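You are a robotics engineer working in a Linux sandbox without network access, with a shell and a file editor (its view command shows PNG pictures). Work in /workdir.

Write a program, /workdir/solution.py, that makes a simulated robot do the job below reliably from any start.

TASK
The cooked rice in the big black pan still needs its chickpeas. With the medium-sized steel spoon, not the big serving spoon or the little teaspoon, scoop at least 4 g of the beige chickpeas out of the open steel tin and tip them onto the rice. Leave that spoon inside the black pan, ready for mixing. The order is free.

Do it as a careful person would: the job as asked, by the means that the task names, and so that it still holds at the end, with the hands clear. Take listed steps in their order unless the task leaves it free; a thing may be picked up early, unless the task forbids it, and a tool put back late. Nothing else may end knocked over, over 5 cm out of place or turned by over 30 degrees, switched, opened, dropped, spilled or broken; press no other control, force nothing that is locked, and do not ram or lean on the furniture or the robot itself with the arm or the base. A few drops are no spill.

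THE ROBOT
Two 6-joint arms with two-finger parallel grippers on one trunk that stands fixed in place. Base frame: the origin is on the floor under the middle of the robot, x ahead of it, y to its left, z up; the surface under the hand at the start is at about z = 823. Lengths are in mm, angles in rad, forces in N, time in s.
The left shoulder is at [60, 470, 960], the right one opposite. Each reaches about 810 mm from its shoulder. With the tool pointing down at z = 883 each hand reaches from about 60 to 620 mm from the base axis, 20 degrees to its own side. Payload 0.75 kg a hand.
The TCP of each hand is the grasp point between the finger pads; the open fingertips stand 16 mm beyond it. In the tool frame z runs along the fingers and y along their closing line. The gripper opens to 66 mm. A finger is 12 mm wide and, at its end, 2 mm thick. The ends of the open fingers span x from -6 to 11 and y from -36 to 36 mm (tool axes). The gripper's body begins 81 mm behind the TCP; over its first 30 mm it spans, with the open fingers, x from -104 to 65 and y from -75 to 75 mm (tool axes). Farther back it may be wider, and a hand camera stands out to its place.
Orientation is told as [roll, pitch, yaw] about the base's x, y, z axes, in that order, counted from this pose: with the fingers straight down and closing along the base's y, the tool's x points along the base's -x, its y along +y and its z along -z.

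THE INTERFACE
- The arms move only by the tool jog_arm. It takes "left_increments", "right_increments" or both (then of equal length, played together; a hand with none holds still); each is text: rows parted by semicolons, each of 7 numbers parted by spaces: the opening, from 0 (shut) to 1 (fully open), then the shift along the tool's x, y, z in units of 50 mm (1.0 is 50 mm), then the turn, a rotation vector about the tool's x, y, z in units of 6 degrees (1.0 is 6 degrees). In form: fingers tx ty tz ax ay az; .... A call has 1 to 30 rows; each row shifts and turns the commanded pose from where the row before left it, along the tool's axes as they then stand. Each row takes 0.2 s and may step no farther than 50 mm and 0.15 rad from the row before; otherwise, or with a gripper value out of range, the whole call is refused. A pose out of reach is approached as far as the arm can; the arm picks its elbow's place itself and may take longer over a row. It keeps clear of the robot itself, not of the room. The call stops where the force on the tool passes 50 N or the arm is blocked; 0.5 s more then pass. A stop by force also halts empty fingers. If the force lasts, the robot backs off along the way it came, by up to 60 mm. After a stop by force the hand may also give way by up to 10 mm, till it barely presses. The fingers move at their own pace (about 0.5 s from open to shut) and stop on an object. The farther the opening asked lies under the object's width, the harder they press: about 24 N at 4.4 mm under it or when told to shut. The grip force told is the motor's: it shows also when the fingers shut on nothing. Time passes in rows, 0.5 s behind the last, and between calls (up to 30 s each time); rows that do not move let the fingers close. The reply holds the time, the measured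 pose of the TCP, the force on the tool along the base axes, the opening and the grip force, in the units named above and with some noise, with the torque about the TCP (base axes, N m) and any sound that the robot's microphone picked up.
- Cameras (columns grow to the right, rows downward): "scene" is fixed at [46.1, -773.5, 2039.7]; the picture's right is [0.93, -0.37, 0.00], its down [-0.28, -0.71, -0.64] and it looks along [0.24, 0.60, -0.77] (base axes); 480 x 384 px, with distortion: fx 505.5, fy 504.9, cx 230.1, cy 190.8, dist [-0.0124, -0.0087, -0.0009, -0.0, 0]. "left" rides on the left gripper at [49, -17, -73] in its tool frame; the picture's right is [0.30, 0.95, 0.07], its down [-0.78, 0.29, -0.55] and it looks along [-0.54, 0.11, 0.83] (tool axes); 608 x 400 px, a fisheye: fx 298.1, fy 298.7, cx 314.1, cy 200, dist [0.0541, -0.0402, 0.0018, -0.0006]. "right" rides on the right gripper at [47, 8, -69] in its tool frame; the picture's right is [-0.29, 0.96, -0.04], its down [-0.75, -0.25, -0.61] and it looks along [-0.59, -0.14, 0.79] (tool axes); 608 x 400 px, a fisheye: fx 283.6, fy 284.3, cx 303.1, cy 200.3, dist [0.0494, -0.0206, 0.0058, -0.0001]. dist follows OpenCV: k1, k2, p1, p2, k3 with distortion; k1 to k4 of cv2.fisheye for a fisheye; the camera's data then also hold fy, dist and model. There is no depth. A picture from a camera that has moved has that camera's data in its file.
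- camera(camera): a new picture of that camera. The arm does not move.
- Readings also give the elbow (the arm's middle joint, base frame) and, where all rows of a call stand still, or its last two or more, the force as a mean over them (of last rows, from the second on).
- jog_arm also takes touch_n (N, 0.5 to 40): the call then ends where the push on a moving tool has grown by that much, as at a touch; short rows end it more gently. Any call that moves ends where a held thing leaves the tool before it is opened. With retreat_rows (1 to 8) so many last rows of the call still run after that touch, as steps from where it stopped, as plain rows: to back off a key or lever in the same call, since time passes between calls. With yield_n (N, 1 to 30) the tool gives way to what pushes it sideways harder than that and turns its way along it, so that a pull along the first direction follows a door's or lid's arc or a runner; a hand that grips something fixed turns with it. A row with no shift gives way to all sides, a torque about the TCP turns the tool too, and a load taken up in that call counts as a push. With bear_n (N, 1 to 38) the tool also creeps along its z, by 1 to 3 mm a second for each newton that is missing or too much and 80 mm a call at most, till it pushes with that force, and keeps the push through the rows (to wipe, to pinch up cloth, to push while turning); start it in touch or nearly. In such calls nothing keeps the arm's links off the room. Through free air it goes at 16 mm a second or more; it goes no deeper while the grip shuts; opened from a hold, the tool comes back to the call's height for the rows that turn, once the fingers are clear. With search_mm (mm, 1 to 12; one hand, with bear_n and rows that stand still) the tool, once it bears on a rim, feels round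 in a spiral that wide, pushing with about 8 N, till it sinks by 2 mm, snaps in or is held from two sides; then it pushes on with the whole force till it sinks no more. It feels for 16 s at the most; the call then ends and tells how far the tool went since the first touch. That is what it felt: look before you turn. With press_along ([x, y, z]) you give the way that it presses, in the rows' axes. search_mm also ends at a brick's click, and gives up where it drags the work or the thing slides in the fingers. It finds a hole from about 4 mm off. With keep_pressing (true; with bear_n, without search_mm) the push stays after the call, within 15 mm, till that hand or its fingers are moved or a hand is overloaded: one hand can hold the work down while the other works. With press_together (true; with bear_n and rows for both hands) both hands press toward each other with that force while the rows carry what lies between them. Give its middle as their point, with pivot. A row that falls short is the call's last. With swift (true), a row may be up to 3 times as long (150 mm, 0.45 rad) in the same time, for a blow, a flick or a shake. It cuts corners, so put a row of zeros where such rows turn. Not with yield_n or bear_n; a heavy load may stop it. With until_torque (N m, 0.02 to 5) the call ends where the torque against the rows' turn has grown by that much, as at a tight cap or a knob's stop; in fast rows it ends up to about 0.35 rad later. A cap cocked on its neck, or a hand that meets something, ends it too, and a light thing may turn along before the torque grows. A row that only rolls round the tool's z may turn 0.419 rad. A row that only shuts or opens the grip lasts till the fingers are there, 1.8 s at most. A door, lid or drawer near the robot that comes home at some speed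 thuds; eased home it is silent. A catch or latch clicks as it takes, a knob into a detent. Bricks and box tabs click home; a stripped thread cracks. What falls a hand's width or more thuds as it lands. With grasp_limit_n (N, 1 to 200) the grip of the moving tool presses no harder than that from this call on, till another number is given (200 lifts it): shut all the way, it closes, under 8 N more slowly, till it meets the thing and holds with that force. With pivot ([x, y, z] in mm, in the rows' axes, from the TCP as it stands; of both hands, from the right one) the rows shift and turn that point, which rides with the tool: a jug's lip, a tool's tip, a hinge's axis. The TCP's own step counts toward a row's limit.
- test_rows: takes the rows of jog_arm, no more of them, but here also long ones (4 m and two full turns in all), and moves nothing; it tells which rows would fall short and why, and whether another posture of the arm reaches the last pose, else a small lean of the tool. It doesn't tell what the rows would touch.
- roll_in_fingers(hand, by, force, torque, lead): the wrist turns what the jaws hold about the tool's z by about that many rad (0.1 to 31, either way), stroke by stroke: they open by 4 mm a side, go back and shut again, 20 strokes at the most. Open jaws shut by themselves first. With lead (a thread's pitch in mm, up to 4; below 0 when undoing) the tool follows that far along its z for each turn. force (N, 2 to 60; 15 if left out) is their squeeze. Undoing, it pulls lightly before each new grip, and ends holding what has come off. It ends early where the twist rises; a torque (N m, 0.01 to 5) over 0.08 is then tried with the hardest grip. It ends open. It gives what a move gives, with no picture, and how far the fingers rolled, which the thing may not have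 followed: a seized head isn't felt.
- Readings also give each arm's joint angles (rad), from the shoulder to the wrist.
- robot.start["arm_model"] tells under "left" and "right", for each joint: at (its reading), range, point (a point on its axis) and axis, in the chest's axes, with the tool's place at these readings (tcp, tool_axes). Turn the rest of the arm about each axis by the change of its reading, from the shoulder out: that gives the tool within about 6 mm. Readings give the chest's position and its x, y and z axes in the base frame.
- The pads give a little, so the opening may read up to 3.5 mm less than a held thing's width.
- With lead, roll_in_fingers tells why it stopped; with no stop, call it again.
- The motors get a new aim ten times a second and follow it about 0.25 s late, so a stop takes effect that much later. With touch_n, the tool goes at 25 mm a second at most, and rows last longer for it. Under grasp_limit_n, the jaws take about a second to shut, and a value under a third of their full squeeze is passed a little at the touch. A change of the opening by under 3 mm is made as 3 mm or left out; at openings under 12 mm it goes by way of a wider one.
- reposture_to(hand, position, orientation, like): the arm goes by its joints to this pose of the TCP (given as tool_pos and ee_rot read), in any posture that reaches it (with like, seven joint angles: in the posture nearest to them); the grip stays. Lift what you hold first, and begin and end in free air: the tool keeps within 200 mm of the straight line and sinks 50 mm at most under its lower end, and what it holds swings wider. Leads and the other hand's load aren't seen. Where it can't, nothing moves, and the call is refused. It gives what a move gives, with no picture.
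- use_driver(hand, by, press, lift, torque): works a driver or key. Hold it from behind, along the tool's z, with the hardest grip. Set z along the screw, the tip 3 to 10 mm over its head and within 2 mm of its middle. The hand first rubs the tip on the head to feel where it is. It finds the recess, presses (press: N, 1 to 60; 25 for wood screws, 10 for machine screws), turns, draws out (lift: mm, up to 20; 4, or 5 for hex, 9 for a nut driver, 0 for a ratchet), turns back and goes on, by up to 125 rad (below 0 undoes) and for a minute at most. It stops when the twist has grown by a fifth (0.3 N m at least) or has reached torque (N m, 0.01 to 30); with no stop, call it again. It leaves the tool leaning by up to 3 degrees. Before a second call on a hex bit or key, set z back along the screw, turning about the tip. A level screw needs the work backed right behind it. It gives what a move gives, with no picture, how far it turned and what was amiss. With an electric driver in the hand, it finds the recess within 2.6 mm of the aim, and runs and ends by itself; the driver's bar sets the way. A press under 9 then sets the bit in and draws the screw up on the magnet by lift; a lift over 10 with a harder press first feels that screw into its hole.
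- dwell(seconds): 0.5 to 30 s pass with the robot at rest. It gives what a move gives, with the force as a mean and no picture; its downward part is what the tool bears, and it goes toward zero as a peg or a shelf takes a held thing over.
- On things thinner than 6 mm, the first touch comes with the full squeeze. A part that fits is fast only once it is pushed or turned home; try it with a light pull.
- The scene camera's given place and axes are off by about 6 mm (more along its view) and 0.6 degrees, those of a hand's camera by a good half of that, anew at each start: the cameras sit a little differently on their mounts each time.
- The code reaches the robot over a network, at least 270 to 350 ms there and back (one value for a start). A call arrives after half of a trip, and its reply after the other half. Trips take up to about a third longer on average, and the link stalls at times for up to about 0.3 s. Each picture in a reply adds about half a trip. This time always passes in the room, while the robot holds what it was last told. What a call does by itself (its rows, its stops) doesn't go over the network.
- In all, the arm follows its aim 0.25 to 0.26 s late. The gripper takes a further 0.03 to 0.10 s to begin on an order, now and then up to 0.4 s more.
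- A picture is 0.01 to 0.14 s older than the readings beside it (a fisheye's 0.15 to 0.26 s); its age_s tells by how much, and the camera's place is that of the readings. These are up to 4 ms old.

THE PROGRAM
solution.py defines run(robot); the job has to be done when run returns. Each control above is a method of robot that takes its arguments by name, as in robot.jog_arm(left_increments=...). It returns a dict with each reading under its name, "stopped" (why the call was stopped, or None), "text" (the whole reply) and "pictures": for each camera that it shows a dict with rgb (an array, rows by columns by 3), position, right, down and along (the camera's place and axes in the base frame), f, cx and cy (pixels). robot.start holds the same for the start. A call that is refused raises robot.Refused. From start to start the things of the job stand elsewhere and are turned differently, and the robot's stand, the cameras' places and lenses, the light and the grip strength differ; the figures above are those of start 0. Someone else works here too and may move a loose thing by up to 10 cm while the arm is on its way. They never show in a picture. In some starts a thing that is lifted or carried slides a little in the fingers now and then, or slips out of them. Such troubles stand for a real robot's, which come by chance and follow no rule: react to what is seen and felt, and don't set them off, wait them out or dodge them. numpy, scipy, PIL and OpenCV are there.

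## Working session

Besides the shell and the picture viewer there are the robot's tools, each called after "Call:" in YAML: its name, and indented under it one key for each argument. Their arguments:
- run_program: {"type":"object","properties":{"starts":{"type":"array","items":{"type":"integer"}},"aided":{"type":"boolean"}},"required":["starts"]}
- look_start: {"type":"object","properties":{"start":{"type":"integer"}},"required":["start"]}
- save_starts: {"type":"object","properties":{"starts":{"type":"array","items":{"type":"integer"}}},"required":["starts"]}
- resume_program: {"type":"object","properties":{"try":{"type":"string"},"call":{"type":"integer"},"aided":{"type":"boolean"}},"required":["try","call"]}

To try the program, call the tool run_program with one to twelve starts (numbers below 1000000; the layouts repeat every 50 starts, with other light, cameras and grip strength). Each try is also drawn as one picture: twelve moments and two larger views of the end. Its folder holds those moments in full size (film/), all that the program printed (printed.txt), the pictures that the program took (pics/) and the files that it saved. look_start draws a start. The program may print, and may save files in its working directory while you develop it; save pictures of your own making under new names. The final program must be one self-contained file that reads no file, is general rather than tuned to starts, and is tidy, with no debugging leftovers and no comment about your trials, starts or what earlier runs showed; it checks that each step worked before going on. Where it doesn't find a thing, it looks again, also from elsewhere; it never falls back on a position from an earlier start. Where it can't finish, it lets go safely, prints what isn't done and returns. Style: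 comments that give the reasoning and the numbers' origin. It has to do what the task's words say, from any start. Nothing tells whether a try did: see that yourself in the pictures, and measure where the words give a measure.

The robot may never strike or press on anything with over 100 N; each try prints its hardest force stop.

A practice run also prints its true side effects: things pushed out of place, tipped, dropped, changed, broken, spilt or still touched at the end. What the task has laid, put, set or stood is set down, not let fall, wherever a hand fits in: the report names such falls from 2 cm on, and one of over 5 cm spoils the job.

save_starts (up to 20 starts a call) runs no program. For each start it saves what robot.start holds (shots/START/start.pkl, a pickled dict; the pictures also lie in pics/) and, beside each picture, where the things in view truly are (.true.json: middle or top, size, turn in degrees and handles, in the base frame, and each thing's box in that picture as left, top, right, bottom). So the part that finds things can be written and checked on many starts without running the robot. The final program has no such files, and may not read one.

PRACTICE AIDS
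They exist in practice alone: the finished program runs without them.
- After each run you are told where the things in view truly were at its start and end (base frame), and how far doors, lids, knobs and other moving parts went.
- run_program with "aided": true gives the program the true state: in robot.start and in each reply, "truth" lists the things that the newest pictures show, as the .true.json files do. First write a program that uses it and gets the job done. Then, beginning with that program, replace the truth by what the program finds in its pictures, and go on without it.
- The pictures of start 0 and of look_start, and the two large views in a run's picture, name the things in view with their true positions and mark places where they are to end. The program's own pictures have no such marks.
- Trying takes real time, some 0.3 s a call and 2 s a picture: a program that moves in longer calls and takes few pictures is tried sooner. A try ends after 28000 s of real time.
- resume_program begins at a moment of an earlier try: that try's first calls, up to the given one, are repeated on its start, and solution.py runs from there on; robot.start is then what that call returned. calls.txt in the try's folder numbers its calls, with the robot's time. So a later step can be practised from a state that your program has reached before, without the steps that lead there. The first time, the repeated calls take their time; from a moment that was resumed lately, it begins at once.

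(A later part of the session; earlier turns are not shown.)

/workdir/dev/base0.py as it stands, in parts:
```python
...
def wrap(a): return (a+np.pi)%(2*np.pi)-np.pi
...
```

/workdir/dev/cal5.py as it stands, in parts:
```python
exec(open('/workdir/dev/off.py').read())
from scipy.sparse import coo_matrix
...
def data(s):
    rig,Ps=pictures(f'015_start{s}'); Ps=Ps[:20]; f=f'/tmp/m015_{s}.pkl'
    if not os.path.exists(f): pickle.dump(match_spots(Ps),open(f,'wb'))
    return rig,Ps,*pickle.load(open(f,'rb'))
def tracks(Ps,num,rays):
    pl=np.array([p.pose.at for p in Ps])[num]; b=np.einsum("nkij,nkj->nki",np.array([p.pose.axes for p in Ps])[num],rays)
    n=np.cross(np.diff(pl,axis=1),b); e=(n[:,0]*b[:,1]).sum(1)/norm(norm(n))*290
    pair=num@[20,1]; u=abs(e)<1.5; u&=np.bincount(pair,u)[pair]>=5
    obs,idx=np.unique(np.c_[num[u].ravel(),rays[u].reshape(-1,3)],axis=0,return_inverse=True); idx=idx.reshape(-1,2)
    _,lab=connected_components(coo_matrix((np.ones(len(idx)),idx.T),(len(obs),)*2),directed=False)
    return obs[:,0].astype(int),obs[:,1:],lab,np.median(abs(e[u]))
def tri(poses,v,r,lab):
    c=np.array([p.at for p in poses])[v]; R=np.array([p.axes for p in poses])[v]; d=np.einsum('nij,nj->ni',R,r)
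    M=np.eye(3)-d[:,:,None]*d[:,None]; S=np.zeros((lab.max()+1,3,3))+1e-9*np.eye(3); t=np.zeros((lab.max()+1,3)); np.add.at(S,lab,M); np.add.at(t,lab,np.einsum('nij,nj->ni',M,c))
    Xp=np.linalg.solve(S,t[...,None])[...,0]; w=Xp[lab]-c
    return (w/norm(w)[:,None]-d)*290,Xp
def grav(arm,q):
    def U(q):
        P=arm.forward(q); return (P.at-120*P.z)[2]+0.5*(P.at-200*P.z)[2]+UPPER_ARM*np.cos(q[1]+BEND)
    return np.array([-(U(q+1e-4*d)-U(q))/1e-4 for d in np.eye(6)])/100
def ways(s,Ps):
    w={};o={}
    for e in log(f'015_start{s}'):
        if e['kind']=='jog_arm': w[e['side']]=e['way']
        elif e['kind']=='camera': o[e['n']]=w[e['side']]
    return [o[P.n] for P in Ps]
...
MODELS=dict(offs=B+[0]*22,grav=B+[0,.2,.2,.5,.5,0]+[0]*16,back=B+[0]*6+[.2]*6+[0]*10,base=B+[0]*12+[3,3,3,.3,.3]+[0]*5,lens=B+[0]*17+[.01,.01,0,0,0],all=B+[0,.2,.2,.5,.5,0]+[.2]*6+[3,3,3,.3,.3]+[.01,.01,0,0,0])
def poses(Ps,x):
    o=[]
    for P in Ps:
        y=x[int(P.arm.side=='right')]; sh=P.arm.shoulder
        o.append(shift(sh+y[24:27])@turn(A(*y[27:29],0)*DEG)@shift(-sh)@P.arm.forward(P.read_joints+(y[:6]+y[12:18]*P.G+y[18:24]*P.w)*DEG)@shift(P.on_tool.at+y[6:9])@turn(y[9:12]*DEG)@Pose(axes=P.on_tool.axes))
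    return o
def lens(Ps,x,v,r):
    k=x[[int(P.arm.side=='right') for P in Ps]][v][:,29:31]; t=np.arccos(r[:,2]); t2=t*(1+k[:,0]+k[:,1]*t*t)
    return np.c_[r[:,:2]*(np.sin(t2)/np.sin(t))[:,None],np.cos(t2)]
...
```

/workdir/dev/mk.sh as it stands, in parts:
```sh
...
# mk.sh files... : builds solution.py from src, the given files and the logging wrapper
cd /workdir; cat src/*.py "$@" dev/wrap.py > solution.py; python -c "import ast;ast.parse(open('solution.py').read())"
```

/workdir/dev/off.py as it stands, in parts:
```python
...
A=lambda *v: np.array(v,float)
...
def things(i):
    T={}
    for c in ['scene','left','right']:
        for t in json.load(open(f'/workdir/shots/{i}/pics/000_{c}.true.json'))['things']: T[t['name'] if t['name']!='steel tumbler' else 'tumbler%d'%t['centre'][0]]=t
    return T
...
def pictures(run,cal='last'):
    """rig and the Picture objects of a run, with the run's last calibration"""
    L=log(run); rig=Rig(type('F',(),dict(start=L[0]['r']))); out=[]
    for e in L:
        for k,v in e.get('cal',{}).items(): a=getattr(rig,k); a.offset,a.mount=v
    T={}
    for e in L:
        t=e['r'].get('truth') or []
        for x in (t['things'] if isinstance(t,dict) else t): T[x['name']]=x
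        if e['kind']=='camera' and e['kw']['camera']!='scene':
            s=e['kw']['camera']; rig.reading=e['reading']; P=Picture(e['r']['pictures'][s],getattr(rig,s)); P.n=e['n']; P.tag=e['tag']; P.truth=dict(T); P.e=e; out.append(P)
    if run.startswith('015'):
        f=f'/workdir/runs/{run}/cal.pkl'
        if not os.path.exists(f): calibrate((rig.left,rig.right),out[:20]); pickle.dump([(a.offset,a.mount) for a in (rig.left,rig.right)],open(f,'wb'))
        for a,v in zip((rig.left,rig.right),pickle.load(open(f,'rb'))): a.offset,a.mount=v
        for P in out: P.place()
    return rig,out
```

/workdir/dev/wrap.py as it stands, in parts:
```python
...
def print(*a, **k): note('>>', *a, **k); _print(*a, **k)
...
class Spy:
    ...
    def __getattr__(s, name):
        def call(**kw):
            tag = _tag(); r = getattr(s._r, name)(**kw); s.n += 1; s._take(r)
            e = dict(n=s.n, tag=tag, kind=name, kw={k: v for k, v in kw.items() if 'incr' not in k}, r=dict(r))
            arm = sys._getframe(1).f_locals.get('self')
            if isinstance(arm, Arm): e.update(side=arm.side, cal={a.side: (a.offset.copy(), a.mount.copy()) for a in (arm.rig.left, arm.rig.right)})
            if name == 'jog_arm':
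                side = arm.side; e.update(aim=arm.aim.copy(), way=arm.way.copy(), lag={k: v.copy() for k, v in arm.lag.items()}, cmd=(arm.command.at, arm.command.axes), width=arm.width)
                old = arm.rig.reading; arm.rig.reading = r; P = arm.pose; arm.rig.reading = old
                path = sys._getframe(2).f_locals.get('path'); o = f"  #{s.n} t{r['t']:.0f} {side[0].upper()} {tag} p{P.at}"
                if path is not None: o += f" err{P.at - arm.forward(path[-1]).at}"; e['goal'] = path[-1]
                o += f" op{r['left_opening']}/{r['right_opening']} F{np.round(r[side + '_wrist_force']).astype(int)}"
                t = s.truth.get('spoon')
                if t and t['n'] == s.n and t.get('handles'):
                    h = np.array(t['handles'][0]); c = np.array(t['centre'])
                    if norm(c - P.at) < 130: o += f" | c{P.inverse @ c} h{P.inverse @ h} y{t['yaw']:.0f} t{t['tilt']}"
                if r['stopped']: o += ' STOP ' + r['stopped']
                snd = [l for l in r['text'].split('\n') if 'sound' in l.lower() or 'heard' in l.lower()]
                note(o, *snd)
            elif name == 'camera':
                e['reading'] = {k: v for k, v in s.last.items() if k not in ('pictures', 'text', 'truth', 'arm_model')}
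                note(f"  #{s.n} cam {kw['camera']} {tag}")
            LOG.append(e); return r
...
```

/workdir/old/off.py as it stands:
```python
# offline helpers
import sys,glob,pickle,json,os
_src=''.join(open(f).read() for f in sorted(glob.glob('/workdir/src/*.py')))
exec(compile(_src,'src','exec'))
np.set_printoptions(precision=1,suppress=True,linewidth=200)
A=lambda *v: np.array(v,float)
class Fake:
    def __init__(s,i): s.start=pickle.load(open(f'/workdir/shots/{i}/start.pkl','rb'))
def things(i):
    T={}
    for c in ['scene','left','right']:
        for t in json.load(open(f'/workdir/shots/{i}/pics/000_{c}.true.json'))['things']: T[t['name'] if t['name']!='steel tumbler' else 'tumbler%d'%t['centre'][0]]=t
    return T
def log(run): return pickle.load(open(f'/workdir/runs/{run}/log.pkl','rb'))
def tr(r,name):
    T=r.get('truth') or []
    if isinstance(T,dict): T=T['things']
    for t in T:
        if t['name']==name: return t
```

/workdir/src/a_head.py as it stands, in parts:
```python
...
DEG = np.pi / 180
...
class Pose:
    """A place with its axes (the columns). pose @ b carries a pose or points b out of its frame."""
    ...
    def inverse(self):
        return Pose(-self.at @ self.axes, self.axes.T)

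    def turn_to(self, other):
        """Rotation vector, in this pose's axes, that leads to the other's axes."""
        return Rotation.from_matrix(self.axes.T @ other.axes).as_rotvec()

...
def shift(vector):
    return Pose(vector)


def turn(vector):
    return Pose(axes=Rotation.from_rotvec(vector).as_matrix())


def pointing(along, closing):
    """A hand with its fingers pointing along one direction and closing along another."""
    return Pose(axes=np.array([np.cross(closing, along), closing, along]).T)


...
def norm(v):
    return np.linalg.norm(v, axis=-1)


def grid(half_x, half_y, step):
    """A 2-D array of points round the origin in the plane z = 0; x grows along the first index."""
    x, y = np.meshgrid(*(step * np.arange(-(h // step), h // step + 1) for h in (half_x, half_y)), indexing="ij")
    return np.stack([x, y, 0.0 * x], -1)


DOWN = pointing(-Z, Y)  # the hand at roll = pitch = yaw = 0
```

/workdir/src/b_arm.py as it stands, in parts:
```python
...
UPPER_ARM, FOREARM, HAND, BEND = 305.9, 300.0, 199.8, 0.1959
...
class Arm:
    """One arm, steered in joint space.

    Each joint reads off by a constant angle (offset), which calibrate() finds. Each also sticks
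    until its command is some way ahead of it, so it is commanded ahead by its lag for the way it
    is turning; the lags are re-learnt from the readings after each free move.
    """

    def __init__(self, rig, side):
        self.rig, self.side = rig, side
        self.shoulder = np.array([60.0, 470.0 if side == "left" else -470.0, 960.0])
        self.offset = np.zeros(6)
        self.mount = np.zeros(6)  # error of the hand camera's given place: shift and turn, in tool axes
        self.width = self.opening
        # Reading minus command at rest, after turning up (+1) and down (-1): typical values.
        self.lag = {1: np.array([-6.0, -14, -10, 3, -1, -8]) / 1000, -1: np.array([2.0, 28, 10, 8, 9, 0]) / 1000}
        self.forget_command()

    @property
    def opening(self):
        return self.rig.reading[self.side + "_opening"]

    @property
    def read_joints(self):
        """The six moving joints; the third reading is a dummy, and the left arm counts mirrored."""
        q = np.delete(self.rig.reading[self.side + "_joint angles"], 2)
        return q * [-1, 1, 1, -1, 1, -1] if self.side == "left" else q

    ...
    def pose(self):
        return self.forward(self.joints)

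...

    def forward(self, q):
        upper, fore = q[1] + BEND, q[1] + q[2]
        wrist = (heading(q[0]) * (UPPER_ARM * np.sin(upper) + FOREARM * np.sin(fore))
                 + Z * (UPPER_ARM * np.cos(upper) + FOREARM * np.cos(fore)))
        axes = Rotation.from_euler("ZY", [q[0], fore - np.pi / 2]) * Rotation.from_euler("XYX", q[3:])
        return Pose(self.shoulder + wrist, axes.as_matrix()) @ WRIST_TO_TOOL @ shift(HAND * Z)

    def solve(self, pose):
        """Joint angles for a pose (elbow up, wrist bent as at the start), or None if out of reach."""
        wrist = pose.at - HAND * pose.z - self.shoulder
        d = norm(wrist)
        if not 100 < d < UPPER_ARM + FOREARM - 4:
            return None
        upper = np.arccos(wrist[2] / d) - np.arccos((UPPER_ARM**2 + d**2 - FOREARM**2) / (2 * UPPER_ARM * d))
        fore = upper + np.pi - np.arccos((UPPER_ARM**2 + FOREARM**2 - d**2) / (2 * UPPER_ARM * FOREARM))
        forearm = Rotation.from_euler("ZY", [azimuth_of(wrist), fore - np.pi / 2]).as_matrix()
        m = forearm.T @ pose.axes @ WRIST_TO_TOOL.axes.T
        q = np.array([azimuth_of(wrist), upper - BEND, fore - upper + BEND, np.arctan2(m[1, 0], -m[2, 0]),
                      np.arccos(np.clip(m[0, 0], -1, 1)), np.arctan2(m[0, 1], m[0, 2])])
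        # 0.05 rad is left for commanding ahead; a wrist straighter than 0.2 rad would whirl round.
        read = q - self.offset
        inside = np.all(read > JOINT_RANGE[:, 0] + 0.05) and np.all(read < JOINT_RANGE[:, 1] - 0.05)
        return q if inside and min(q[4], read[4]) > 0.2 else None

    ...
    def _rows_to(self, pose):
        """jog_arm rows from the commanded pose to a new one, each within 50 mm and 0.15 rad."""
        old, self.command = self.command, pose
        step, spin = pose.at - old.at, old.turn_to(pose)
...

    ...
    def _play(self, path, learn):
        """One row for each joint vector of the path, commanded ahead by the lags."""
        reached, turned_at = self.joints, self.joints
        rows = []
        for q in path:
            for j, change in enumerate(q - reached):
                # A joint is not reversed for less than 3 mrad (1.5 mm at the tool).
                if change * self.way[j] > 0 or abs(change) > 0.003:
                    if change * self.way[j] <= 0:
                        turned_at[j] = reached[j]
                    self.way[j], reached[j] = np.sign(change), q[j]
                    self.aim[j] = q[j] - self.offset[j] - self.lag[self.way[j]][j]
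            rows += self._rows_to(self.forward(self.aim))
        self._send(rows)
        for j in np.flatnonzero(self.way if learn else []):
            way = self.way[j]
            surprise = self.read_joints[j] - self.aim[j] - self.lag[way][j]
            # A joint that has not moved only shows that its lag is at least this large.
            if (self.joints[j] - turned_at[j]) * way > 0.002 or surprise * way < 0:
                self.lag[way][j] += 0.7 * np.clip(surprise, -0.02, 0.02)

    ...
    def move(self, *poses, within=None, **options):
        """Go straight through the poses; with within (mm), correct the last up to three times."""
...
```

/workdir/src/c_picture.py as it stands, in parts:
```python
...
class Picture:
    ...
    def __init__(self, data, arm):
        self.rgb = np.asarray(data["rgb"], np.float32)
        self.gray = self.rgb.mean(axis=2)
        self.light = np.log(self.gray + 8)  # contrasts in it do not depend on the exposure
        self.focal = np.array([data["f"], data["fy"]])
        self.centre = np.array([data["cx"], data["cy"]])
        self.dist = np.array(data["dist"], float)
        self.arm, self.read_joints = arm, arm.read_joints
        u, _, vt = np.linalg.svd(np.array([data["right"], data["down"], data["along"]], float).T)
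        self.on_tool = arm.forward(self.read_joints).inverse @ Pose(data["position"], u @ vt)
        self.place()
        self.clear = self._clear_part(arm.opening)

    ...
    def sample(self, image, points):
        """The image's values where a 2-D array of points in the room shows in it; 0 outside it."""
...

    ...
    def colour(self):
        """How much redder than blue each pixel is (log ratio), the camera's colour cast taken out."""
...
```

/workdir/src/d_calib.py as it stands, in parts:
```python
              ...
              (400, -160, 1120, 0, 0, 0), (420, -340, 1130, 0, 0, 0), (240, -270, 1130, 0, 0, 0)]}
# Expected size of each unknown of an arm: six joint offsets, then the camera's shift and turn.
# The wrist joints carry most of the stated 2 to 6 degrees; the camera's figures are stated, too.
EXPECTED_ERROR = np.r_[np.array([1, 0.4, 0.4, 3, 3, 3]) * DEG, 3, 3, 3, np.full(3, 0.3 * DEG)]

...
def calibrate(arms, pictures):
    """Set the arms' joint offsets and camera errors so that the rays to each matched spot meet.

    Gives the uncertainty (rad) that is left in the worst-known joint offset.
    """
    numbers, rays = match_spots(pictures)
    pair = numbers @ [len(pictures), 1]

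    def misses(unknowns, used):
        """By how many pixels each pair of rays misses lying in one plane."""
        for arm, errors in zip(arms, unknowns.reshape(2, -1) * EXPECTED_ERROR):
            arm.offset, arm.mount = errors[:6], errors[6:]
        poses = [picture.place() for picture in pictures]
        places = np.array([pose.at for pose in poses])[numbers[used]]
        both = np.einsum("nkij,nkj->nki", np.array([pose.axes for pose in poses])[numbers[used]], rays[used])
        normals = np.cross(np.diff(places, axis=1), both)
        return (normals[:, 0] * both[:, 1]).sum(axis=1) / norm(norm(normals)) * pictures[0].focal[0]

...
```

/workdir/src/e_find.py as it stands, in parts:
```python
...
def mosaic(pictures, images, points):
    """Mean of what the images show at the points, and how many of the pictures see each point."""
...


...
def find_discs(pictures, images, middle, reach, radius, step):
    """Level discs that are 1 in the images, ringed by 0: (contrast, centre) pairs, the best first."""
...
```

```bash
cd /workdir && cat > dev/cal6.py <<'EOF'
exec(open('/workdir/dev/cal5.py').read().split("if __name__")[0])
for s in map(int,sys.argv[1:]):
    rig,Ps,num,rays=data(s); v,r,lab,me=tracks(Ps,num,rays); T=things(s); z0=T['chickpea tin']['foot_top_z'][0]
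    for P,w in zip(Ps,ways(s,Ps)): P.G=grav(P.arm,P.read_joints); P.w=w
    e,Xp=tri([P.pose for P in Ps],v,r,lab); ok=np.bincount(lab,norm(e)>5)[lab]==0; v,r=v[ok],r[ok]; lab=np.unique(lab[ok],return_inverse=True)[1]
    x0=np.zeros((2,34))
    for i,a in enumerate((rig.left,rig.right)): x0[i,:12]=np.r_[a.offset/DEG,a.mount[:3],a.mount[3:]/DEG]
    xs={'epi':x0}
    for name in ('offs','base','all'):
        pr=np.tile(MODELS[name],2); on=pr>0
        def full(y): x=np.zeros(len(pr)); x[on]=y*pr[on]; return x.reshape(2,-1)
        def res(y):
            x=full(y); e=tri(poses(Ps,x),v,lens(Ps,x,v,r),lab)[0]/.4; n=norm(e)[:,None]+1e-9; return np.r_[(e/n*np.sqrt(np.log1p(n*n))).ravel(),y]
        xs[name]=full(optimize.least_squares(res,x0.ravel()[on]/pr[on],max_nfev=6).x)
    def tip(arm,pose,x):
        q=arm.solve(pose)-arm.offset; y=x[int(arm.side=='right')]; sh=arm.shoulder
        return (shift(sh+y[24:27])@turn(A(*y[27:29],0)*DEG)@shift(-sh)@arm.forward(q+(y[:6]+y[12:18]*grav(arm,q))*DEG)).at
    H=shift([390,-150,1050]); L=H@pointing(-Y,X); R1=H@pointing(Y,-X); R2=H@turn(-40*DEG*Y)@DOWN
    f=lambda x: np.r_[tip(rig.left,L,x)-tip(rig.right,R1,x),tip(rig.left,L,x)-tip(rig.right,R2,x)]
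    np.set_printoptions(precision=1); print(s,*[f'{k} {f(xs[k])-f(xs["all"])}' for k in ('epi','offs','base')],flush=True)
EOF
export OMP_NUM_THREADS=1 OPENBLAS_NUM_THREADS=1; (python dev/cal6.py 0 1 4 5 7 11 > /tmp/a.txt 2>&1 &  python dev/cal6.py 13 18 21 23 25 30 > /tmp/b.txt 2>&1; wait); cat /tmp/a.txt /tmp/b.txt
```

```text
0 epi [ 0.4  0.1 -1.1  0.2  0.1 -1.2] offs [ 0.1 -0.1 -0.7 -0.  -0.1 -0.8] base [0.2 0.4 0.2 0.2 0.2 0.3]
1 epi [ 1.  -0.2  1.4  0.7 -0.1 -0.5] offs [ 1.3 -0.3  0.9  1.1 -0.3 -1. ] base [ 1.1  0.   0.9  1.4 -0.4 -0.7]
4 epi [0.  1.  0.1 0.2 1.  0.2] offs [0.  0.9 0.2 0.2 1.  0.3] base [0.3 0.1 0.3 0.3 0.3 0.4]
5 epi [ 0.7  0.5 -0.2  0.1  0.9  0.2] offs [ 0.6  0.3 -0.4  0.   0.7  0.1] base [ 0.6 -0.1 -0.4  0.2  0.2  0.2]
7 epi [ 0.6  1.3 -1.8  0.8  1.3 -1.7] offs [ 0.2  1.  -1.9  0.3  0.9 -2. ] base [ 0.5 -0.3 -0.3  0.6 -0.2 -0.1]
11 epi [ 0.1  1.  -0.8  0.2  0.7 -1.3] offs [-0.2  0.7 -0.7 -0.1  0.4 -1.1] base [ 0.3 -0.2  0.7  0.3 -0.2  0.4]
13 epi [ 0.6 -0.6 -1.7  0.3 -0.5 -1.3] offs [ 0.2 -0.5 -1.2 -0.1 -0.5 -0.9] base [ 0.4  0.2 -0.   0.2  0.2  0.4]
18 epi [-0.8  1.9  0.1 -0.1  1.5  0.3] offs [-0.5  1.8 -0.3  0.1  1.5 -0.1] base [ 0.   0.3 -0.1  0.3  0.3 -0. ]
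21 epi [ 1.  -0.3 -0.8  0.8  0.3 -1.7] offs [ 0.5 -0.5 -0.6  0.5 -0.1 -1.5] base [ 0.3 -0.1  0.6  0.4  0.2 -0.1]
23 epi [ 0.1 -5.9 -0.4 -0.7 -4.8 -0.8] offs [ 0.4 -5.3  0.  -0.2 -4.3 -0.3] base [-0.4 -0.1  0.7 -0.2 -0.1  0.6]
25 epi [-0.4 -1.3 -0.8  0.2 -1.5 -0.9] offs [-0.1 -1.2 -0.6  0.5 -1.4 -0.7] base [ 0.1 -0.3 -0.4  0.4 -0.4 -0.5]
30 epi [ 0.6 -0.5  0.1  0.9 -0.8  0.1] offs [ 0.4 -0.4  0.5  0.7 -0.7  0.4] base [ 0.9 -0.2  0.5  0.8 -0.1  0.2]
```

```bash
cd /workdir && python - <<'EOF'
s=open('dev/cal6.py').read()
s=s.replace("for name in ('offs','base','all'):","""pair=num@[20,1]
    def epi(x,u):
        W=poses(Ps,x); pl=np.array([p.at for p in W])[num[u]]; b=np.einsum("nkij,nkj->nki",np.array([p.axes for p in W])[num[u]],rays[u])
        n=np.cross(np.diff(pl,axis=1),b); return (n[:,0]*b[:,1]).sum(1)/norm(norm(n))*290
    u=abs(epi(x0,slice(None)))<2; u&=np.bincount(pair,u)[pair]>=8; MODELS['eb']=MODELS['base']
    for name in ('eb','base','all'):""")
s=s.replace("            x=full(y); e=tri","            if name=='eb': e=epi(full(y),u)/.4; return np.r_[np.sign(e)*np.sqrt(np.log1p(e*e)),y]\n            x=full(y); e=tri").replace("('epi','offs','base')]","('epi','eb','base')],xs['all'][0,24:29]*2")
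open('dev/cal6.py','w').write(s)
EOF
export OMP_NUM_THREADS=1 OPENBLAS_NUM_THREADS=1; (python dev/cal6.py 0 1 4 5 7 11 > /tmp/a.txt 2>&1 &  python dev/cal6.py 13 18 21 23 25 30 > /tmp/b.txt 2>&1; wait); cat /tmp/a.txt /tmp/b.txt
```

```text
0 epi [ 0.4  0.1 -1.1  0.2  0.1 -1.2] eb [0.1 0.5 0.  0.2 0.3 0.2] base [0.2 0.4 0.2 0.2 0.2 0.3] [-0.8  0.   0.5 -0.   0.4]
1 epi [ 1.  -0.2  1.4  0.7 -0.1 -0.5] eb [ 0.8 -0.2  0.3  1.1 -0.6 -1.3] base [ 1.1  0.   0.9  1.4 -0.4 -0.7] [-1.4  1.2 -0.3  0.   0.5]
4 epi [0.  1.  0.1 0.2 1.  0.2] eb [0.2 0.3 0.  0.3 0.4 0.1] base [0.3 0.1 0.3 0.3 0.3 0.4] [-1.8 -1.5  0.   0.2  0. ]
5 epi [ 0.7  0.5 -0.2  0.1  0.9  0.2] eb [ 0.6  0.  -0.8  0.3  0.3 -0.2] base [ 0.6 -0.1 -0.4  0.2  0.2  0.2] [-1.3 -0.4  0.7 -0.   0.1]
7 epi [ 0.6  1.3 -1.8  0.8  1.3 -1.7] eb [ 0.3 -0.1 -0.5  0.5 -0.2 -0.2] base [ 0.5 -0.3 -0.3  0.6 -0.2 -0.1] [-0.2 -2.4  1.7  0.   0.6]
11 epi [ 0.1  1.  -0.8  0.2  0.7 -1.3] eb [0.2 0.1 0.6 0.3 0.1 0.3] base [ 0.3 -0.2  0.7  0.3 -0.2  0.4] [ 0.6 -1.6  2.1 -0.1  0.3]
13 epi [ 0.6 -0.6 -1.7  0.3 -0.5 -1.3] eb [ 0.4 -0.1 -1.3  0.2 -0.2 -0.9] base [ 0.4  0.2 -0.   0.2  0.2  0.4] [ 0.5 -0.1  1.  -0.   0.1]
18 epi [-0.8  1.9  0.1 -0.1  1.5  0.3] eb [-0.2  0.5  0.3  0.1  0.4  0.4] base [ 0.   0.3 -0.1  0.3  0.3 -0. ] [-0.3 -2.9  0.7  0.1 -0.2]
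21 epi [ 1.  -0.3 -0.8  0.8  0.3 -1.7] eb [ 1.1 -0.  -0.1  0.9  0.7 -0.9] base [ 0.3 -0.1  0.6  0.4  0.2 -0.1] [ 1.1  0.6 -0.2  0.1  0.6]
23 epi [ 0.1 -5.9 -0.4 -0.7 -4.8 -0.8] eb [-0.6  0.   0.7 -0.4  0.   0.5] base [-0.4 -0.1  0.7 -0.2 -0.1  0.6] [ 1.2  8.3  0.3 -0.6  0.4]
25 epi [-0.4 -1.3 -0.8  0.2 -1.5 -0.9] eb [-0.  -0.1 -0.2  0.3 -0.1 -0.4] base [ 0.1 -0.3 -0.4  0.4 -0.4 -0.5] [ 0.3  2.1  2.4 -0.3 -0.4]
30 epi [ 0.6 -0.5  0.1  0.9 -0.8  0.1] eb [ 1.2 -0.1  0.5  1.2 -0.   0.3] base [ 0.9 -0.2  0.5  0.8 -0.1  0.2] [-0.1  0.7  1.3 -0.1 -0.3]
```

```bash
cd /workdir && python - <<'EOF'
s=open('src/b_arm.py').read()
s=s.replace("""    Each joint reads off by a constant angle (offset), which calibrate() finds. Each also sticks
    until its command is some way ahead of it, so it is commanded ahead by its lag for the way it
    is turning; the lags are re-learnt from the readings after each free move.""","""    Each joint reads off by a constant angle, and the arm's foot and camera sit a little off their
    given places; calibrate() finds all that. Each joint also sticks until its command is some way
    ahead of it, so it is commanded ahead by its lag for the way it is turning. The lags are
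    re-learnt from the readings after each free move.""")
s=s.replace("""        self.offset = np.zeros(6)
        self.mount = np.zeros(6)  # error of the hand camera's given place: shift and turn, in tool axes
""","""        self.set_errors(np.zeros(17))
""")
s=s.replace("""    @property
    def opening(self):""","""    def set_errors(self, errors):
        \"\"\"Six joint offsets, the camera's shift and turn (tool axes), the foot's shift and two tilts.\"\"\"
        self.offset, self.mount = errors[:6], errors[6:12]
        self.stand = shift(self.shoulder + errors[12:15]) @ turn([*errors[15:], 0]) @ shift(-self.shoulder)

    @property
    def opening(self):""")
s=s.replace("""    def forward(self, q):
        upper""","""    def forward(self, q):
        return self.stand @ self.nominal(q)

    def nominal(self, q):
        \"\"\"The tool's pose at these joint angles as the robot itself reckons it.\"\"\"
        upper""")
s=s.replace("""        wrist = pose.at - HAND * pose.z - self.shoulder
""","""        pose = self.stand.inverse @ pose
        wrist = pose.at - HAND * pose.z - self.shoulder
""").replace("self._rows_to(self.forward(self.aim))","self._rows_to(self.nominal(self.aim))")
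open('src/b_arm.py','w').write(s)
s=open('src/c_picture.py').read()
s=s.replace("arm.forward(self.read_joints).inverse","arm.nominal(self.read_joints).inverse")
open('src/c_picture.py','w').write(s)
s=open('src/d_calib.py').read()
s=s.replace("""# Expected size of each unknown of an arm: six joint offsets, then the camera's shift and turn.
# The wrist joints carry most of the stated 2 to 6 degrees; the camera's figures are stated, too.
EXPECTED_ERROR = np.r_[np.array([1, 0.4, 0.4, 3, 3, 3]) * DEG, 3, 3, 3, np.full(3, 0.3 * DEG)]""","""# Expected size of each of an arm's errors, in the order of Arm.set_errors. The wrist joints carry
# most of the stated 2 to 6 degrees; the camera's figures are stated, too.
EXPECTED_ERROR = np.r_[np.array([1, 0.4, 0.4, 3, 3, 3]) * DEG, [3] * 3, [0.3 * DEG] * 3, [2] * 3, [0.25 * DEG] * 2]""")
s=s.replace("arm.offset, arm.mount = errors[:6], errors[6:]","arm.set_errors(errors)")
s=s.replace("""    \"\"\"Set the arms' joint offsets and camera errors so that the rays to each matched spot meet.

    Gives the uncertainty (rad) that is left in the worst-known joint offset.
    \"\"\"""","""    \"\"\"Set the arms' errors so that the two rays to each matched spot meet; tells whether they do.\"\"\"""")
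s=s.replace("""    misses(unknowns, used)
    spread = np.sqrt(np.diag(np.linalg.inv(fit.jac.T @ fit.jac))).reshape(2, -1) * EXPECTED_ERROR
    return spread[:, :6].max()
""","""    # A sound fit leaves a quarter of a pixel, and has plenty of spots that tie one arm to the other.
    sides = np.array([picture.arm.side for picture in pictures])[numbers[used]]
    return np.median(np.abs(misses(unknowns, used))) < 0.5 and np.sum(sides[:, 0] != sides[:, 1]) >= 80
""")
open('src/d_calib.py','w').write(s)
s=open('dev/wrap.py').read()
s=s.replace("(a.offset.copy(), a.mount.copy())","(a.offset.copy(), a.mount.copy(), a.stand.at, a.stand.axes)")
open('dev/wrap.py','w').write(s)
s=open('dev/off.py').read()
s=s.replace("a.offset,a.mount=v","a.offset,a.mount,a.stand=v[0],v[1],Pose(*v[2:])").replace("(a.offset,a.mount) for","(a.offset,a.mount,a.stand.at,a.stand.axes) for").replace("calibrate((rig.left,rig.right),out[:20]);","print('cal',calibrate((rig.left,rig.right),out[:20]));")
open('dev/off.py','w').write(s)
EOF
rm runs/015*/cal.pkl
cat > /tmp/t7.py <<'EOF'
exec(open('/workdir/dev/off.py').read())
import time
def grainy(P):
    d=np.abs(P.light-cv2.GaussianBlur(P.light,(0,0),2.5)); return np.clip((cv2.medianBlur(cv2.GaussianBlur(np.minimum(d,.15),(0,0),3),5)-.05)/.04,0,1)
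ims=[]
for s in (0,1,4,5,7,11,13,18,21,23,25,30):
    t=time.time();rig,Ps=pictures(f'015_start{s}'); t=time.time()-t; Ps=Ps[:20]; T=things(s); z0=T['chickpea tin']['foot_top_z'][0]; c=A(*T['black cooking pan']['centre'][:2],z0)
    V=[P for P in Ps if P.tool.z[2]<-0.8]
    I=[grainy(P) for P in V]
    r=find_discs(V,I,[470,200,z0+42],(220,250),120,4)
    R=[np.clip((P.light-cv2.morphologyEx(P.light,cv2.MORPH_OPEN,np.ones((7,7)))-.15)/.3,0,1) for P in V]
    best=[]
    for h in range(82,102,2):
        pl=mosaic(V,R,grid(200,200,2)+c+h*Z)[0]; o=norm(grid(170,170,2))
        for rad in range(146,160,2):
            k=np.exp(-(o-rad)**2/4).astype(np.float32); m=cv2.matchTemplate(pl,k/k.sum(),cv2.TM_CCORR); best.append((round(float(m.max()),2),h,rad,*(2*(int(i)-15) for i in np.unravel_index(m.argmax(),m.shape))))
    print(s,round(t),[round(float(c),2) for c,_ in r[:3]],(r[0][1]-c)[:2] if r else None,max(best))
    ims.append(np.vstack([mosaic(V,J,grid(270,400,3)+[470,150,z0+h])[0][::-1,::-1] for J,h in ((I,42),(R,92))]))
cv2.imwrite('/tmp/m.png',(255*np.vstack([np.hstack(ims[i:i+6]) for i in (0,6)])).astype(np.uint8))
EOF
python /tmp/t7.py
```

```text
cal True
0 6 [0.38, 0.36, 0.29] [376.  -5.] (0.56, 88, 154, 4, -4)
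cal True
1 6 [0.36, 0.34, 0.32] [368. 276.] (0.73, 90, 154, -8, 6)
cal True
4 6 [0.39, 0.36, 0.36] [ 425. -110.] (0.69, 88, 154, 6, -2)
cal True
5 6 [0.28, 0.27, 0.24] [41.  6.] (0.63, 90, 154, 6, 0)
cal True
7 6 [0.45, 0.42, 0.35] [404. 234.] (0.64, 88, 154, 2, -2)
cal True
11 6 [0.4, 0.37, 0.37] [423.  18.] (0.6, 90, 154, 6, -2)
cal True
13 6 [0.49, 0.38, 0.28] [375. 234.] (0.72, 92, 154, -4, -2)
cal True
18 6 [0.26, 0.23, 0.23] [ 265. -342.] (0.63, 88, 154, 2, 0)
cal True
21 6 [0.45, 0.22] [359. -39.] (0.74, 88, 154, -2, 0)
cal True
23 6 [0.29, 0.28, 0.24] [37. 24.] (0.62, 88, 154, 0, 2)
cal True
25 6 [0.48, 0.42, 0.4] [386. 279.] (0.7, 88, 154, 6, -4)
cal True
30 6 [0.5, 0.42, 0.4] [387. -31.] (0.7, 90, 154, -4, -2)
```

View /tmp/m.png

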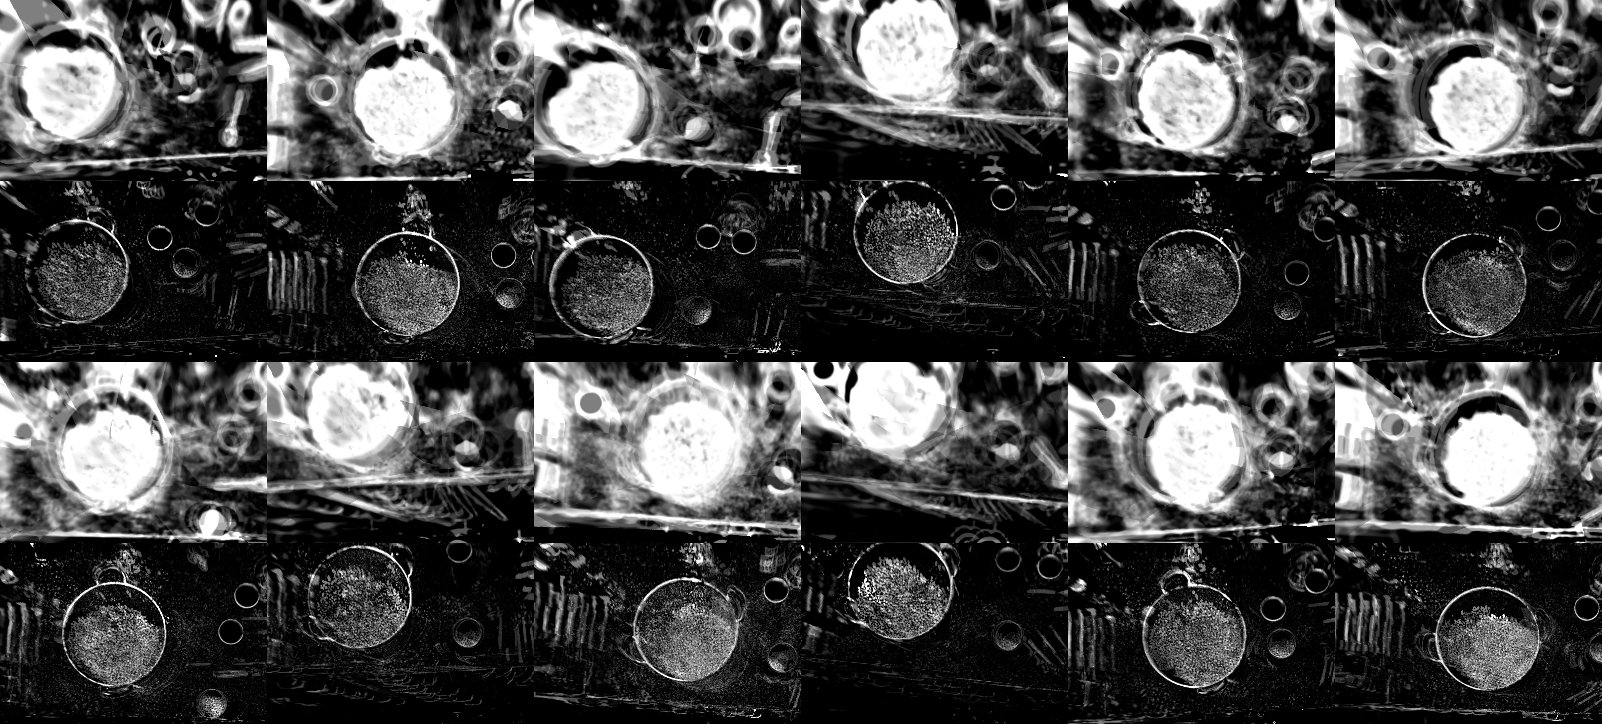

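```bash
cd /workdir && cat > src/e_find.py <<'EOF'


# ----------------------------------------------------------- finding things

# Measured sizes of the things; a few percent more or less lie within all the margins used.
TIN_RADIUS, TIN_HEIGHT = 42.0, 100.0
TUMBLER_RADIUS, TUMBLER_HEIGHT = 37.0, 92.0
PAN_RADIUS, PAN_HEIGHT = 154.0, 89.0


def mosaic(pictures, marker, points):
    """Mean of what marker(picture) shows at the points, and how many pictures see each point."""
    total = sum(p.sample(marker(p) * p.clear, points) for p in pictures)
    seen = sum(p.sample(p.clear, points) for p in pictures)
    return total / np.maximum(seen, 1e-3), seen


def tan_parts(picture):
    """The tin's lining and the chickpeas are about twice as red as blue; the counter is grey."""
    return np.clip((picture.colour() - 0.2) / 0.25, 0, 1)


def bright_parts(picture):
    """What is much brighter than the counter, which fills at least a third of a view from above."""
    return np.clip((picture.light - np.percentile(picture.light[picture.clear > 0], 35) - 0.3) / 0.4, 0, 1)


def bright_lines(picture):
    """Bright lines under 7 px wide, such as the worn rim of the black pan."""
    return np.clip((cv2.morphologyEx(picture.light, cv2.MORPH_TOPHAT, np.ones((7, 7))) - 0.15) / 0.3, 0, 1)


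def find_level(pictures, points, rises):
    """The rise of the points (mm) at which the pictures agree best on a surface's fine pattern."""
    patterns = [np.clip(cv2.GaussianBlur(p.light, (0, 0), 1) - cv2.GaussianBlur(p.light, (0, 0), 4), -0.05, 0.05)
                * p.clear for p in pictures]

    def agreement(rise):
        views = np.array([p.sample(pattern, points + rise * Z) for p, pattern in zip(pictures, patterns)])
        return (views.sum(axis=0) ** 2).sum() - (views**2).sum()

    return max(rises, key=agreement)


def find_rounds(pictures, marker, radii, middle, reach, step, least):
    """Centres of level round things within reach (x, y) of middle, the clearest first.

    Such a thing is marked between the first two radii and not between the last two; least is the
    share by which the two bands must differ.
    """
    points = grid(*np.add(reach, radii[2]), step) + middle
    plan, seen = mosaic(pictures, marker, points)
    seen = np.minimum(seen, 1)
    out = norm(grid(radii[2], radii[2], step))

    def mean_over(inner, outer, if_unseen):
        band = ((out >= inner) & (out < outer)).astype(np.float32)
        share = cv2.filter2D(seen, -1, band / band.sum())
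        return np.where(share > 0.5, cv2.filter2D(plan * seen, -1, band / band.sum()) / (share + 1e-6), if_unseen)

    contrast = (mean_over(*radii[:2], 0) - mean_over(*radii[1:], 1)) * (abs(points - middle)[..., :2] <= reach).all(-1)
    peaks = (contrast == ndimage.maximum_filter(contrast, int(1.5 * radii[1] / step))) & (contrast > least)
    return list(points[peaks][np.argsort(-contrast[peaks])])


# The spoon's frame: the origin is under its middle as it lies on the counter, x runs to the bowl's
# tip and z up. Along x, measured in close pictures: half its width, and the height of its edges.
SPOON_X = [-94, -80, -60, -40, -20, 0, 20, 29, 35, 41, 49, 60, 72, 82, 90, 94]
SPOON_HALF = [5, 6.2, 6.2, 5.4, 4.5, 3.5, 3.1, 3.8, 7, 13, 17.5, 19.3, 17.5, 13.5, 7, 1]
SPOON_Z = [1, 1.5, 2.5, 5, 8.5, 12.5, 16, 17, 16, 15, 14.5, 14, 13, 12.5, 12, 12]


def on_spoon(x, across=0.0):
    """Points of the spoon; across is 0 on its middle line and 1 or -1 on its edges."""
    return np.stack(np.broadcast_arrays(x, across * np.interp(x, SPOON_X, SPOON_HALF),
                                        np.interp(x, SPOON_X, SPOON_Z)), -1)


def spoon_outline():
    """Points round the spoon and the outward direction at each; its two ends count threefold."""
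    x = np.r_[np.arange(-88, 90, 6), 91]
    points = np.vstack([on_spoon(x, -1), on_spoon(x[::-1], 1)])
    outward = np.cross(np.gradient(points, axis=0), Z)
    ends = on_spoon(np.repeat([-94, 94], 3), np.tile([-0.5, 0, 0.5], 2))
    return np.vstack([points, ends]), np.vstack([outward / norm(outward)[:, None], np.sign(ends * X)])


OUTLINE, OUTWARD = spoon_outline()
TIP = on_spoon(94)


def outline_contrast(pictures, places, axes, gap):
    """For n poses of the spoon: how much brighter it is gap mm inside than outside (-1 to 1)."""
    inward = np.minimum(gap, np.abs(OUTLINE[:, 1:2]) + 9 * np.abs(OUTWARD[:, :1]))
    points = np.vstack([OUTLINE - inward * OUTWARD, OUTLINE + gap * OUTWARD])
    points = places[:, None] + points @ axes.transpose(0, 2, 1)
    total = seen = 0
    for picture in pictures:
        inside, outside = np.split(picture.sample(np.dstack([picture.light, picture.clear]), points), 2, axis=1)
        clear = inside[..., 1] * outside[..., 1]
        total = total + (np.tanh((inside[..., 0] - outside[..., 0]) / 0.4) * clear).sum(axis=1)
        seen = seen + clear.sum(axis=1)
    return total / np.maximum(seen, 0.6 * len(OUTLINE))  # a mere glimpse must not score high


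def fit_spoon(pictures, guess, doubt):
    """The spoon's pose near a guess, with its outline's contrast.

    doubt tells how far off the guess may be: mm along, then degrees about, the spoon's axes. Random
    poses are tried, and drawn ever closer round the best of them.
    """
    random = np.random.default_rng(0)
    steps = random.normal(size=(1000, 6)) * doubt
    for gap in (5, 4, 3, 3, 2, 2, 2, 2):
        axes = guess.axes @ Rotation.from_rotvec(steps[:, 3:] * DEG).as_matrix()
        contrast = outline_contrast(pictures, guess @ steps[:, :3], axes, gap)
        best = steps[np.argsort(-contrast)[:25]]
        middle = best.mean(axis=0)
        steps = middle + random.normal(size=(300, 25)) @ (best - middle) * 0.3
    return guess @ shift(middle[:3]) @ turn(middle[3:] * DEG), contrast.max()


def spoon_guesses(picture, middle, reach):
    """The likeliest few poses of a spoon that lies level round middle, by its shape in a plan view."""
    step = 2.5
    points = grid(reach, reach, step) + middle + 9 * Z
    plan, seen = mosaic([picture], lambda p: p.light, points)
    plan = np.where(seen > 0.99, plan, plan.max())
    # Keep what is brighter than its surroundings and no wider than 50 mm: no glare, no big spoon's bowl.
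    plan = np.minimum(cv2.morphologyEx(plan, cv2.MORPH_TOPHAT, np.ones((21, 21))), 0.8) * (seen > 0.99)
    yaws = np.arange(0, 360, 5) * DEG
    scores = []
    for yaw in yaws:
        x, y, _ = np.moveaxis(turn(-yaw * Z) @ grid(110, 110, step), -1, 0)
        beyond = np.maximum(np.abs(y) - np.interp(x, SPOON_X, SPOON_HALF), np.abs(x) - 94)
        weight = np.where(x > 35, 0.4, 1)  # or else the bowl would outweigh the handle
        body, rim = (beyond < 0.5) * weight, (beyond > 3) & (beyond < 12)
        scores.append(cv2.filter2D(plan, -1, (body / body.sum() - rim / rim.sum()).astype(np.float32)))
    scores = np.array(scores)
    peaks = np.argwhere((scores == ndimage.maximum_filter(scores, (7, 13, 13), mode="wrap")) & (scores > 0.12))
    peaks = sorted(peaks, key=lambda peak: -scores[tuple(peak)])[:5]
    return [shift(points[i, j] - 9 * Z) @ turn(yaws[k] * Z) for k, i, j in peaks]
EOF
cat > /tmp/t8.py <<'EOF'
exec(open('/workdir/dev/off.py').read())
import time
for s in sys.argv[1:]:
    rig,Ps=pictures(f'015_start{s}'); T=things(s); z0=T['chickpea tin']['foot_top_z'][0]
    S=shift([*T['spoon']['centre'][:2],z0])@turn(T['spoon']['yaw']*DEG*Z)
    for k in (3,6,9,12,15,16,17,18,19):
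        P=Ps[k]; t=time.time(); vis=P.sample(P.clear,(S@OUTLINE)[None]).mean()
        R=[fit_spoon([P],g,(6,3,0,0,0,3)) for g in spoon_guesses(P,A(440,-260,z0),300)]
        good=[(i,(S.inverse@p).at[:2],round(S.turn_to(p)[2]/DEG,1),round(float(c),2)) for i,(p,c) in enumerate(R) if norm(p.at-S.at)<15 and p.x@S.x>.9]
        bad=[round(float(c),2) for p,c in R if not(norm(p.at-S.at)<15 and p.x@S.x>.9)]
        print(s,k,'vis %.1f'%vis,*(good[0] if good else '-'),'| bad',max(bad,default=0))
print(time.time()-t)
EOF
export OMP_NUM_THREADS=1 OPENBLAS_NUM_THREADS=1; (python /tmp/t8.py 0 1 4 5 7 11 > /tmp/a.txt 2>&1 &  python /tmp/t8.py 13 18 21 23 25 30 > /tmp/b.txt 2>&1; wait); paste /tmp/a.txt /tmp/b.txt
```

```text
0 3 vis 0.1 - | bad 0.55	13 3 vis 0.0 - | bad 0.38
0 6 vis 0.5 2 [0.9 6.7] -2.9 0.7 | bad 0.29	13 6 vis 1.0 0 [ 5.  -2.6] -0.8 0.92 | bad 0.64
0 9 vis 0.6 - | bad 0.48	13 9 vis 0.6 - | bad 0.58
0 12 vis 0.5 - | bad 0.5	13 12 vis 0.7 0 [ 3.1 -2.7] 0.0 0.93 | bad 0.55
0 15 vis 1.0 0 [0.8 4.5] -0.9 0.87 | bad 0.64	13 15 vis 0.6 2 [ 0.2 -2.4] -0.2 1.0 | bad 0.52
0 16 vis 1.0 0 [0.4 5.3] -0.6 0.92 | bad 0.63	13 16 vis 1.0 0 [ 1.2 -2.6] 0.3 0.91 | bad 0.48
0 17 vis 0.8 2 [-1.   3.6] -2.0 0.79 | bad 0.57	13 17 vis 1.0 0 [ 2.5 -2.9] -0.3 0.9 | bad 0.55
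0 18 vis 0.5 2 [-1.3  5.2] -0.7 0.89 | bad 0.7	13 18 vis 1.0 2 [-0.2 -2.2] 1.1 0.69 | bad 0.63
0 19 vis 0.3 - | bad 0.61	13 19 vis 0.5 - | bad 0.55
1 3 vis 0.0 - | bad 0.49	18 3 vis 0.0 - | bad 0.32
1 6 vis 0.0 - | bad 0.37	18 6 vis 0.3 1 [0.4 0.7] 1.8 0.44 | bad 0.33
1 9 vis 0.0 - | bad 0.7	18 9 vis 0.9 0 [ 2.8 -0.9] 0.0 0.93 | bad 0.43
1 12 vis 0.7 2 [4.  3.3] 0.2 0.93 | bad 0.44	18 12 vis 1.0 0 [ 2.  -0.9] 0.7 0.85 | bad 0.55
1 15 vis 0.0 - | bad 0.52	18 15 vis 0.1 - | bad 0.51
1 16 vis 1.0 0 [3.9 2.5] 0.1 0.89 | bad 0.48	18 16 vis 0.9 0 [ 2.7 -0.8] 0.5 0.85 | bad 0.43
1 17 vis 0.5 0 [-0.6  1.9] -0.8 0.87 | bad 0.47	18 17 vis 1.0 0 [ 0.4 -0.6] 0.7 0.9 | bad 0.59
1 18 vis 0.0 - | bad 0.79	18 18 vis 0.8 4 [-2.  -1.5] -0.0 0.83 | bad 0.48
1 19 vis 1.0 0 [1.8 2.7] 1.6 0.85 | bad 0.6	18 19 vis 1.0 0 [ 1.6 -1. ] 0.5 0.87 | bad 0.6
4 3 vis 0.0 - | bad 0.3	21 3 vis 0.0 - | bad 0.54
4 6 vis 0.9 0 [0.1 2.1] -0.1 0.93 | bad 0.57	21 6 vis 0.3 - | bad 0.4
4 9 vis 0.2 - | bad 0.59	21 9 vis 0.0 - | bad 0.58
4 12 vis 0.0 - | bad 0.55	21 12 vis 1.0 3 [1.9 0.7] -0.3 0.88 | bad 0.51
4 15 vis 0.0 - | bad 0.52	21 15 vis 0.0 - | bad 0.47
4 16 vis 0.7 0 [-0.8  3.1] 0.5 0.99 | bad 0.43	21 16 vis 1.0 0 [-2.   1.1] 0.3 0.86 | bad 0.71
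4 17 vis 0.3 - | bad 0.56	21 17 vis 0.7 4 [1.8 0. ] -0.6 0.91 | bad 0.55
4 18 vis 0.1 - | bad 0.48	21 18 vis 0.2 - | bad 0.7
4 19 vis 0.8 - | bad 0.64	21 19 vis 1.0 0 [ 1.  -0.2] 0.2 0.84 | bad 0.59
5 3 vis 0.3 - | bad 0.38	23 3 vis 0.1 - | bad 0.32
5 6 vis 0.5 0 [-2.5  5.7] -1.8 0.64 | bad 0.44	23 6 vis 0.5 0 [-2.   1.3] -1.7 0.62 | bad 0.32
5 9 vis 0.8 - | bad 0.45	23 9 vis 0.5 - | bad 0.5
5 12 vis 1.0 0 [-2.6  4.7] -0.2 0.89 | bad 0.41	23 12 vis 1.0 0 [-2.2  0.5] -0.6 0.91 | bad 0.54
5 15 vis 0.7 0 [-5.8  4.8] -0.4 0.9 | bad 0.44	23 15 vis 0.3 - | bad 0.37
5 16 vis 1.0 0 [-3.2  5. ] 0.4 0.87 | bad 0.45	23 16 vis 1.0 0 [-2.1  0.4] -0.4 0.89 | bad 0.41
5 17 vis 1.0 0 [-2.6  3.9] 0.5 0.9 | bad 0.55	23 17 vis 1.0 0 [-2.5  1.3] 0.2 0.95 | bad 0.51
5 18 vis 0.8 - | bad 0.81	23 18 vis 1.0 - | bad 0.53
5 19 vis 0.6 - | bad 0.51	23 19 vis 1.0 1 [-1.9  0.7] 0.1 0.74 | bad 0.49
7 3 vis 0.0 - | bad 0.24	25 3 vis 0.0 - | bad 0.33
7 6 vis 0.0 - | bad 0.54	25 6 vis 0.8 0 [-0.5 -4.6] 2.4 0.85 | bad 0.57
7 9 vis 0.0 - | bad 0.8	25 9 vis 0.0 - | bad 0.63
7 12 vis 0.9 0 [ 1.8 -1.4] -0.7 0.88 | bad 0.91	25 12 vis 1.0 0 [ 3.9 -5.2] 0.1 0.88 | bad 0.53
7 15 vis 0.0 - | bad 0.47	25 15 vis 0.0 - | bad 0.52
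7 16 vis 0.8 0 [-0.1 -1.8] -1.9 0.89 | bad 0.66	25 16 vis 1.0 0 [ 2.7 -4.6] 0.4 0.86 | bad 0.72
7 17 vis 0.2 - | bad 0.44	25 17 vis 0.7 0 [ 3.3 -4.5] -0.1 0.93 | bad 0.77
7 18 vis 0.0 - | bad 0.58	25 18 vis 0.4 - | bad 0.71
7 19 vis 1.0 0 [ 1.5 -1.7] 0.1 0.87 | bad 0.58	25 19 vis 1.0 0 [ 4.  -5.1] 0.1 0.92 | bad 0.59
11 3 vis 0.0 - | bad 0.53	30 3 vis 0.0 - | bad 0.47
11 6 vis 0.6 1 [4.5 0.1] -0.6 0.86 | bad 0.58	30 6 vis 0.7 0 [-2.5 -2.6] 0.7 0.89 | bad 0.67
11 9 vis 0.5 - | bad 0.5	30 9 vis 0.0 - | bad 0.62
11 12 vis 1.0 0 [3.7 1.4] 0.2 0.89 | bad 0.58	30 12 vis 0.8 1 [-0.8 -3.4] 0.1 0.84 | bad 0.53
11 15 vis 0.0 - | bad 0.51	30 15 vis 0.0 - | bad 0.41
11 16 vis 1.0 0 [5.3 0.9] -0.0 0.87 | bad 0.59	30 16 vis 0.9 0 [-2.8 -2.8] -0.4 0.86 | bad 0.62
11 17 vis 1.0 0 [5.2 1.6] 0.4 0.91 | bad 0.58	30 17 vis 0.4 - | bad 0.46
11 18 vis 0.9 1 [5.4 1.5] 0.2 0.78 | bad 0.55	30 18 vis 0.0 - | bad 0.86
11 19 vis 1.0 0 [3.5 1.3] -0.2 0.87 | bad 0.48	30 19 vis 1.0 0 [-0.4 -2.4] 0.4 0.81 | bad 0.8
0.45421624183654785	0.44280457496643066
```

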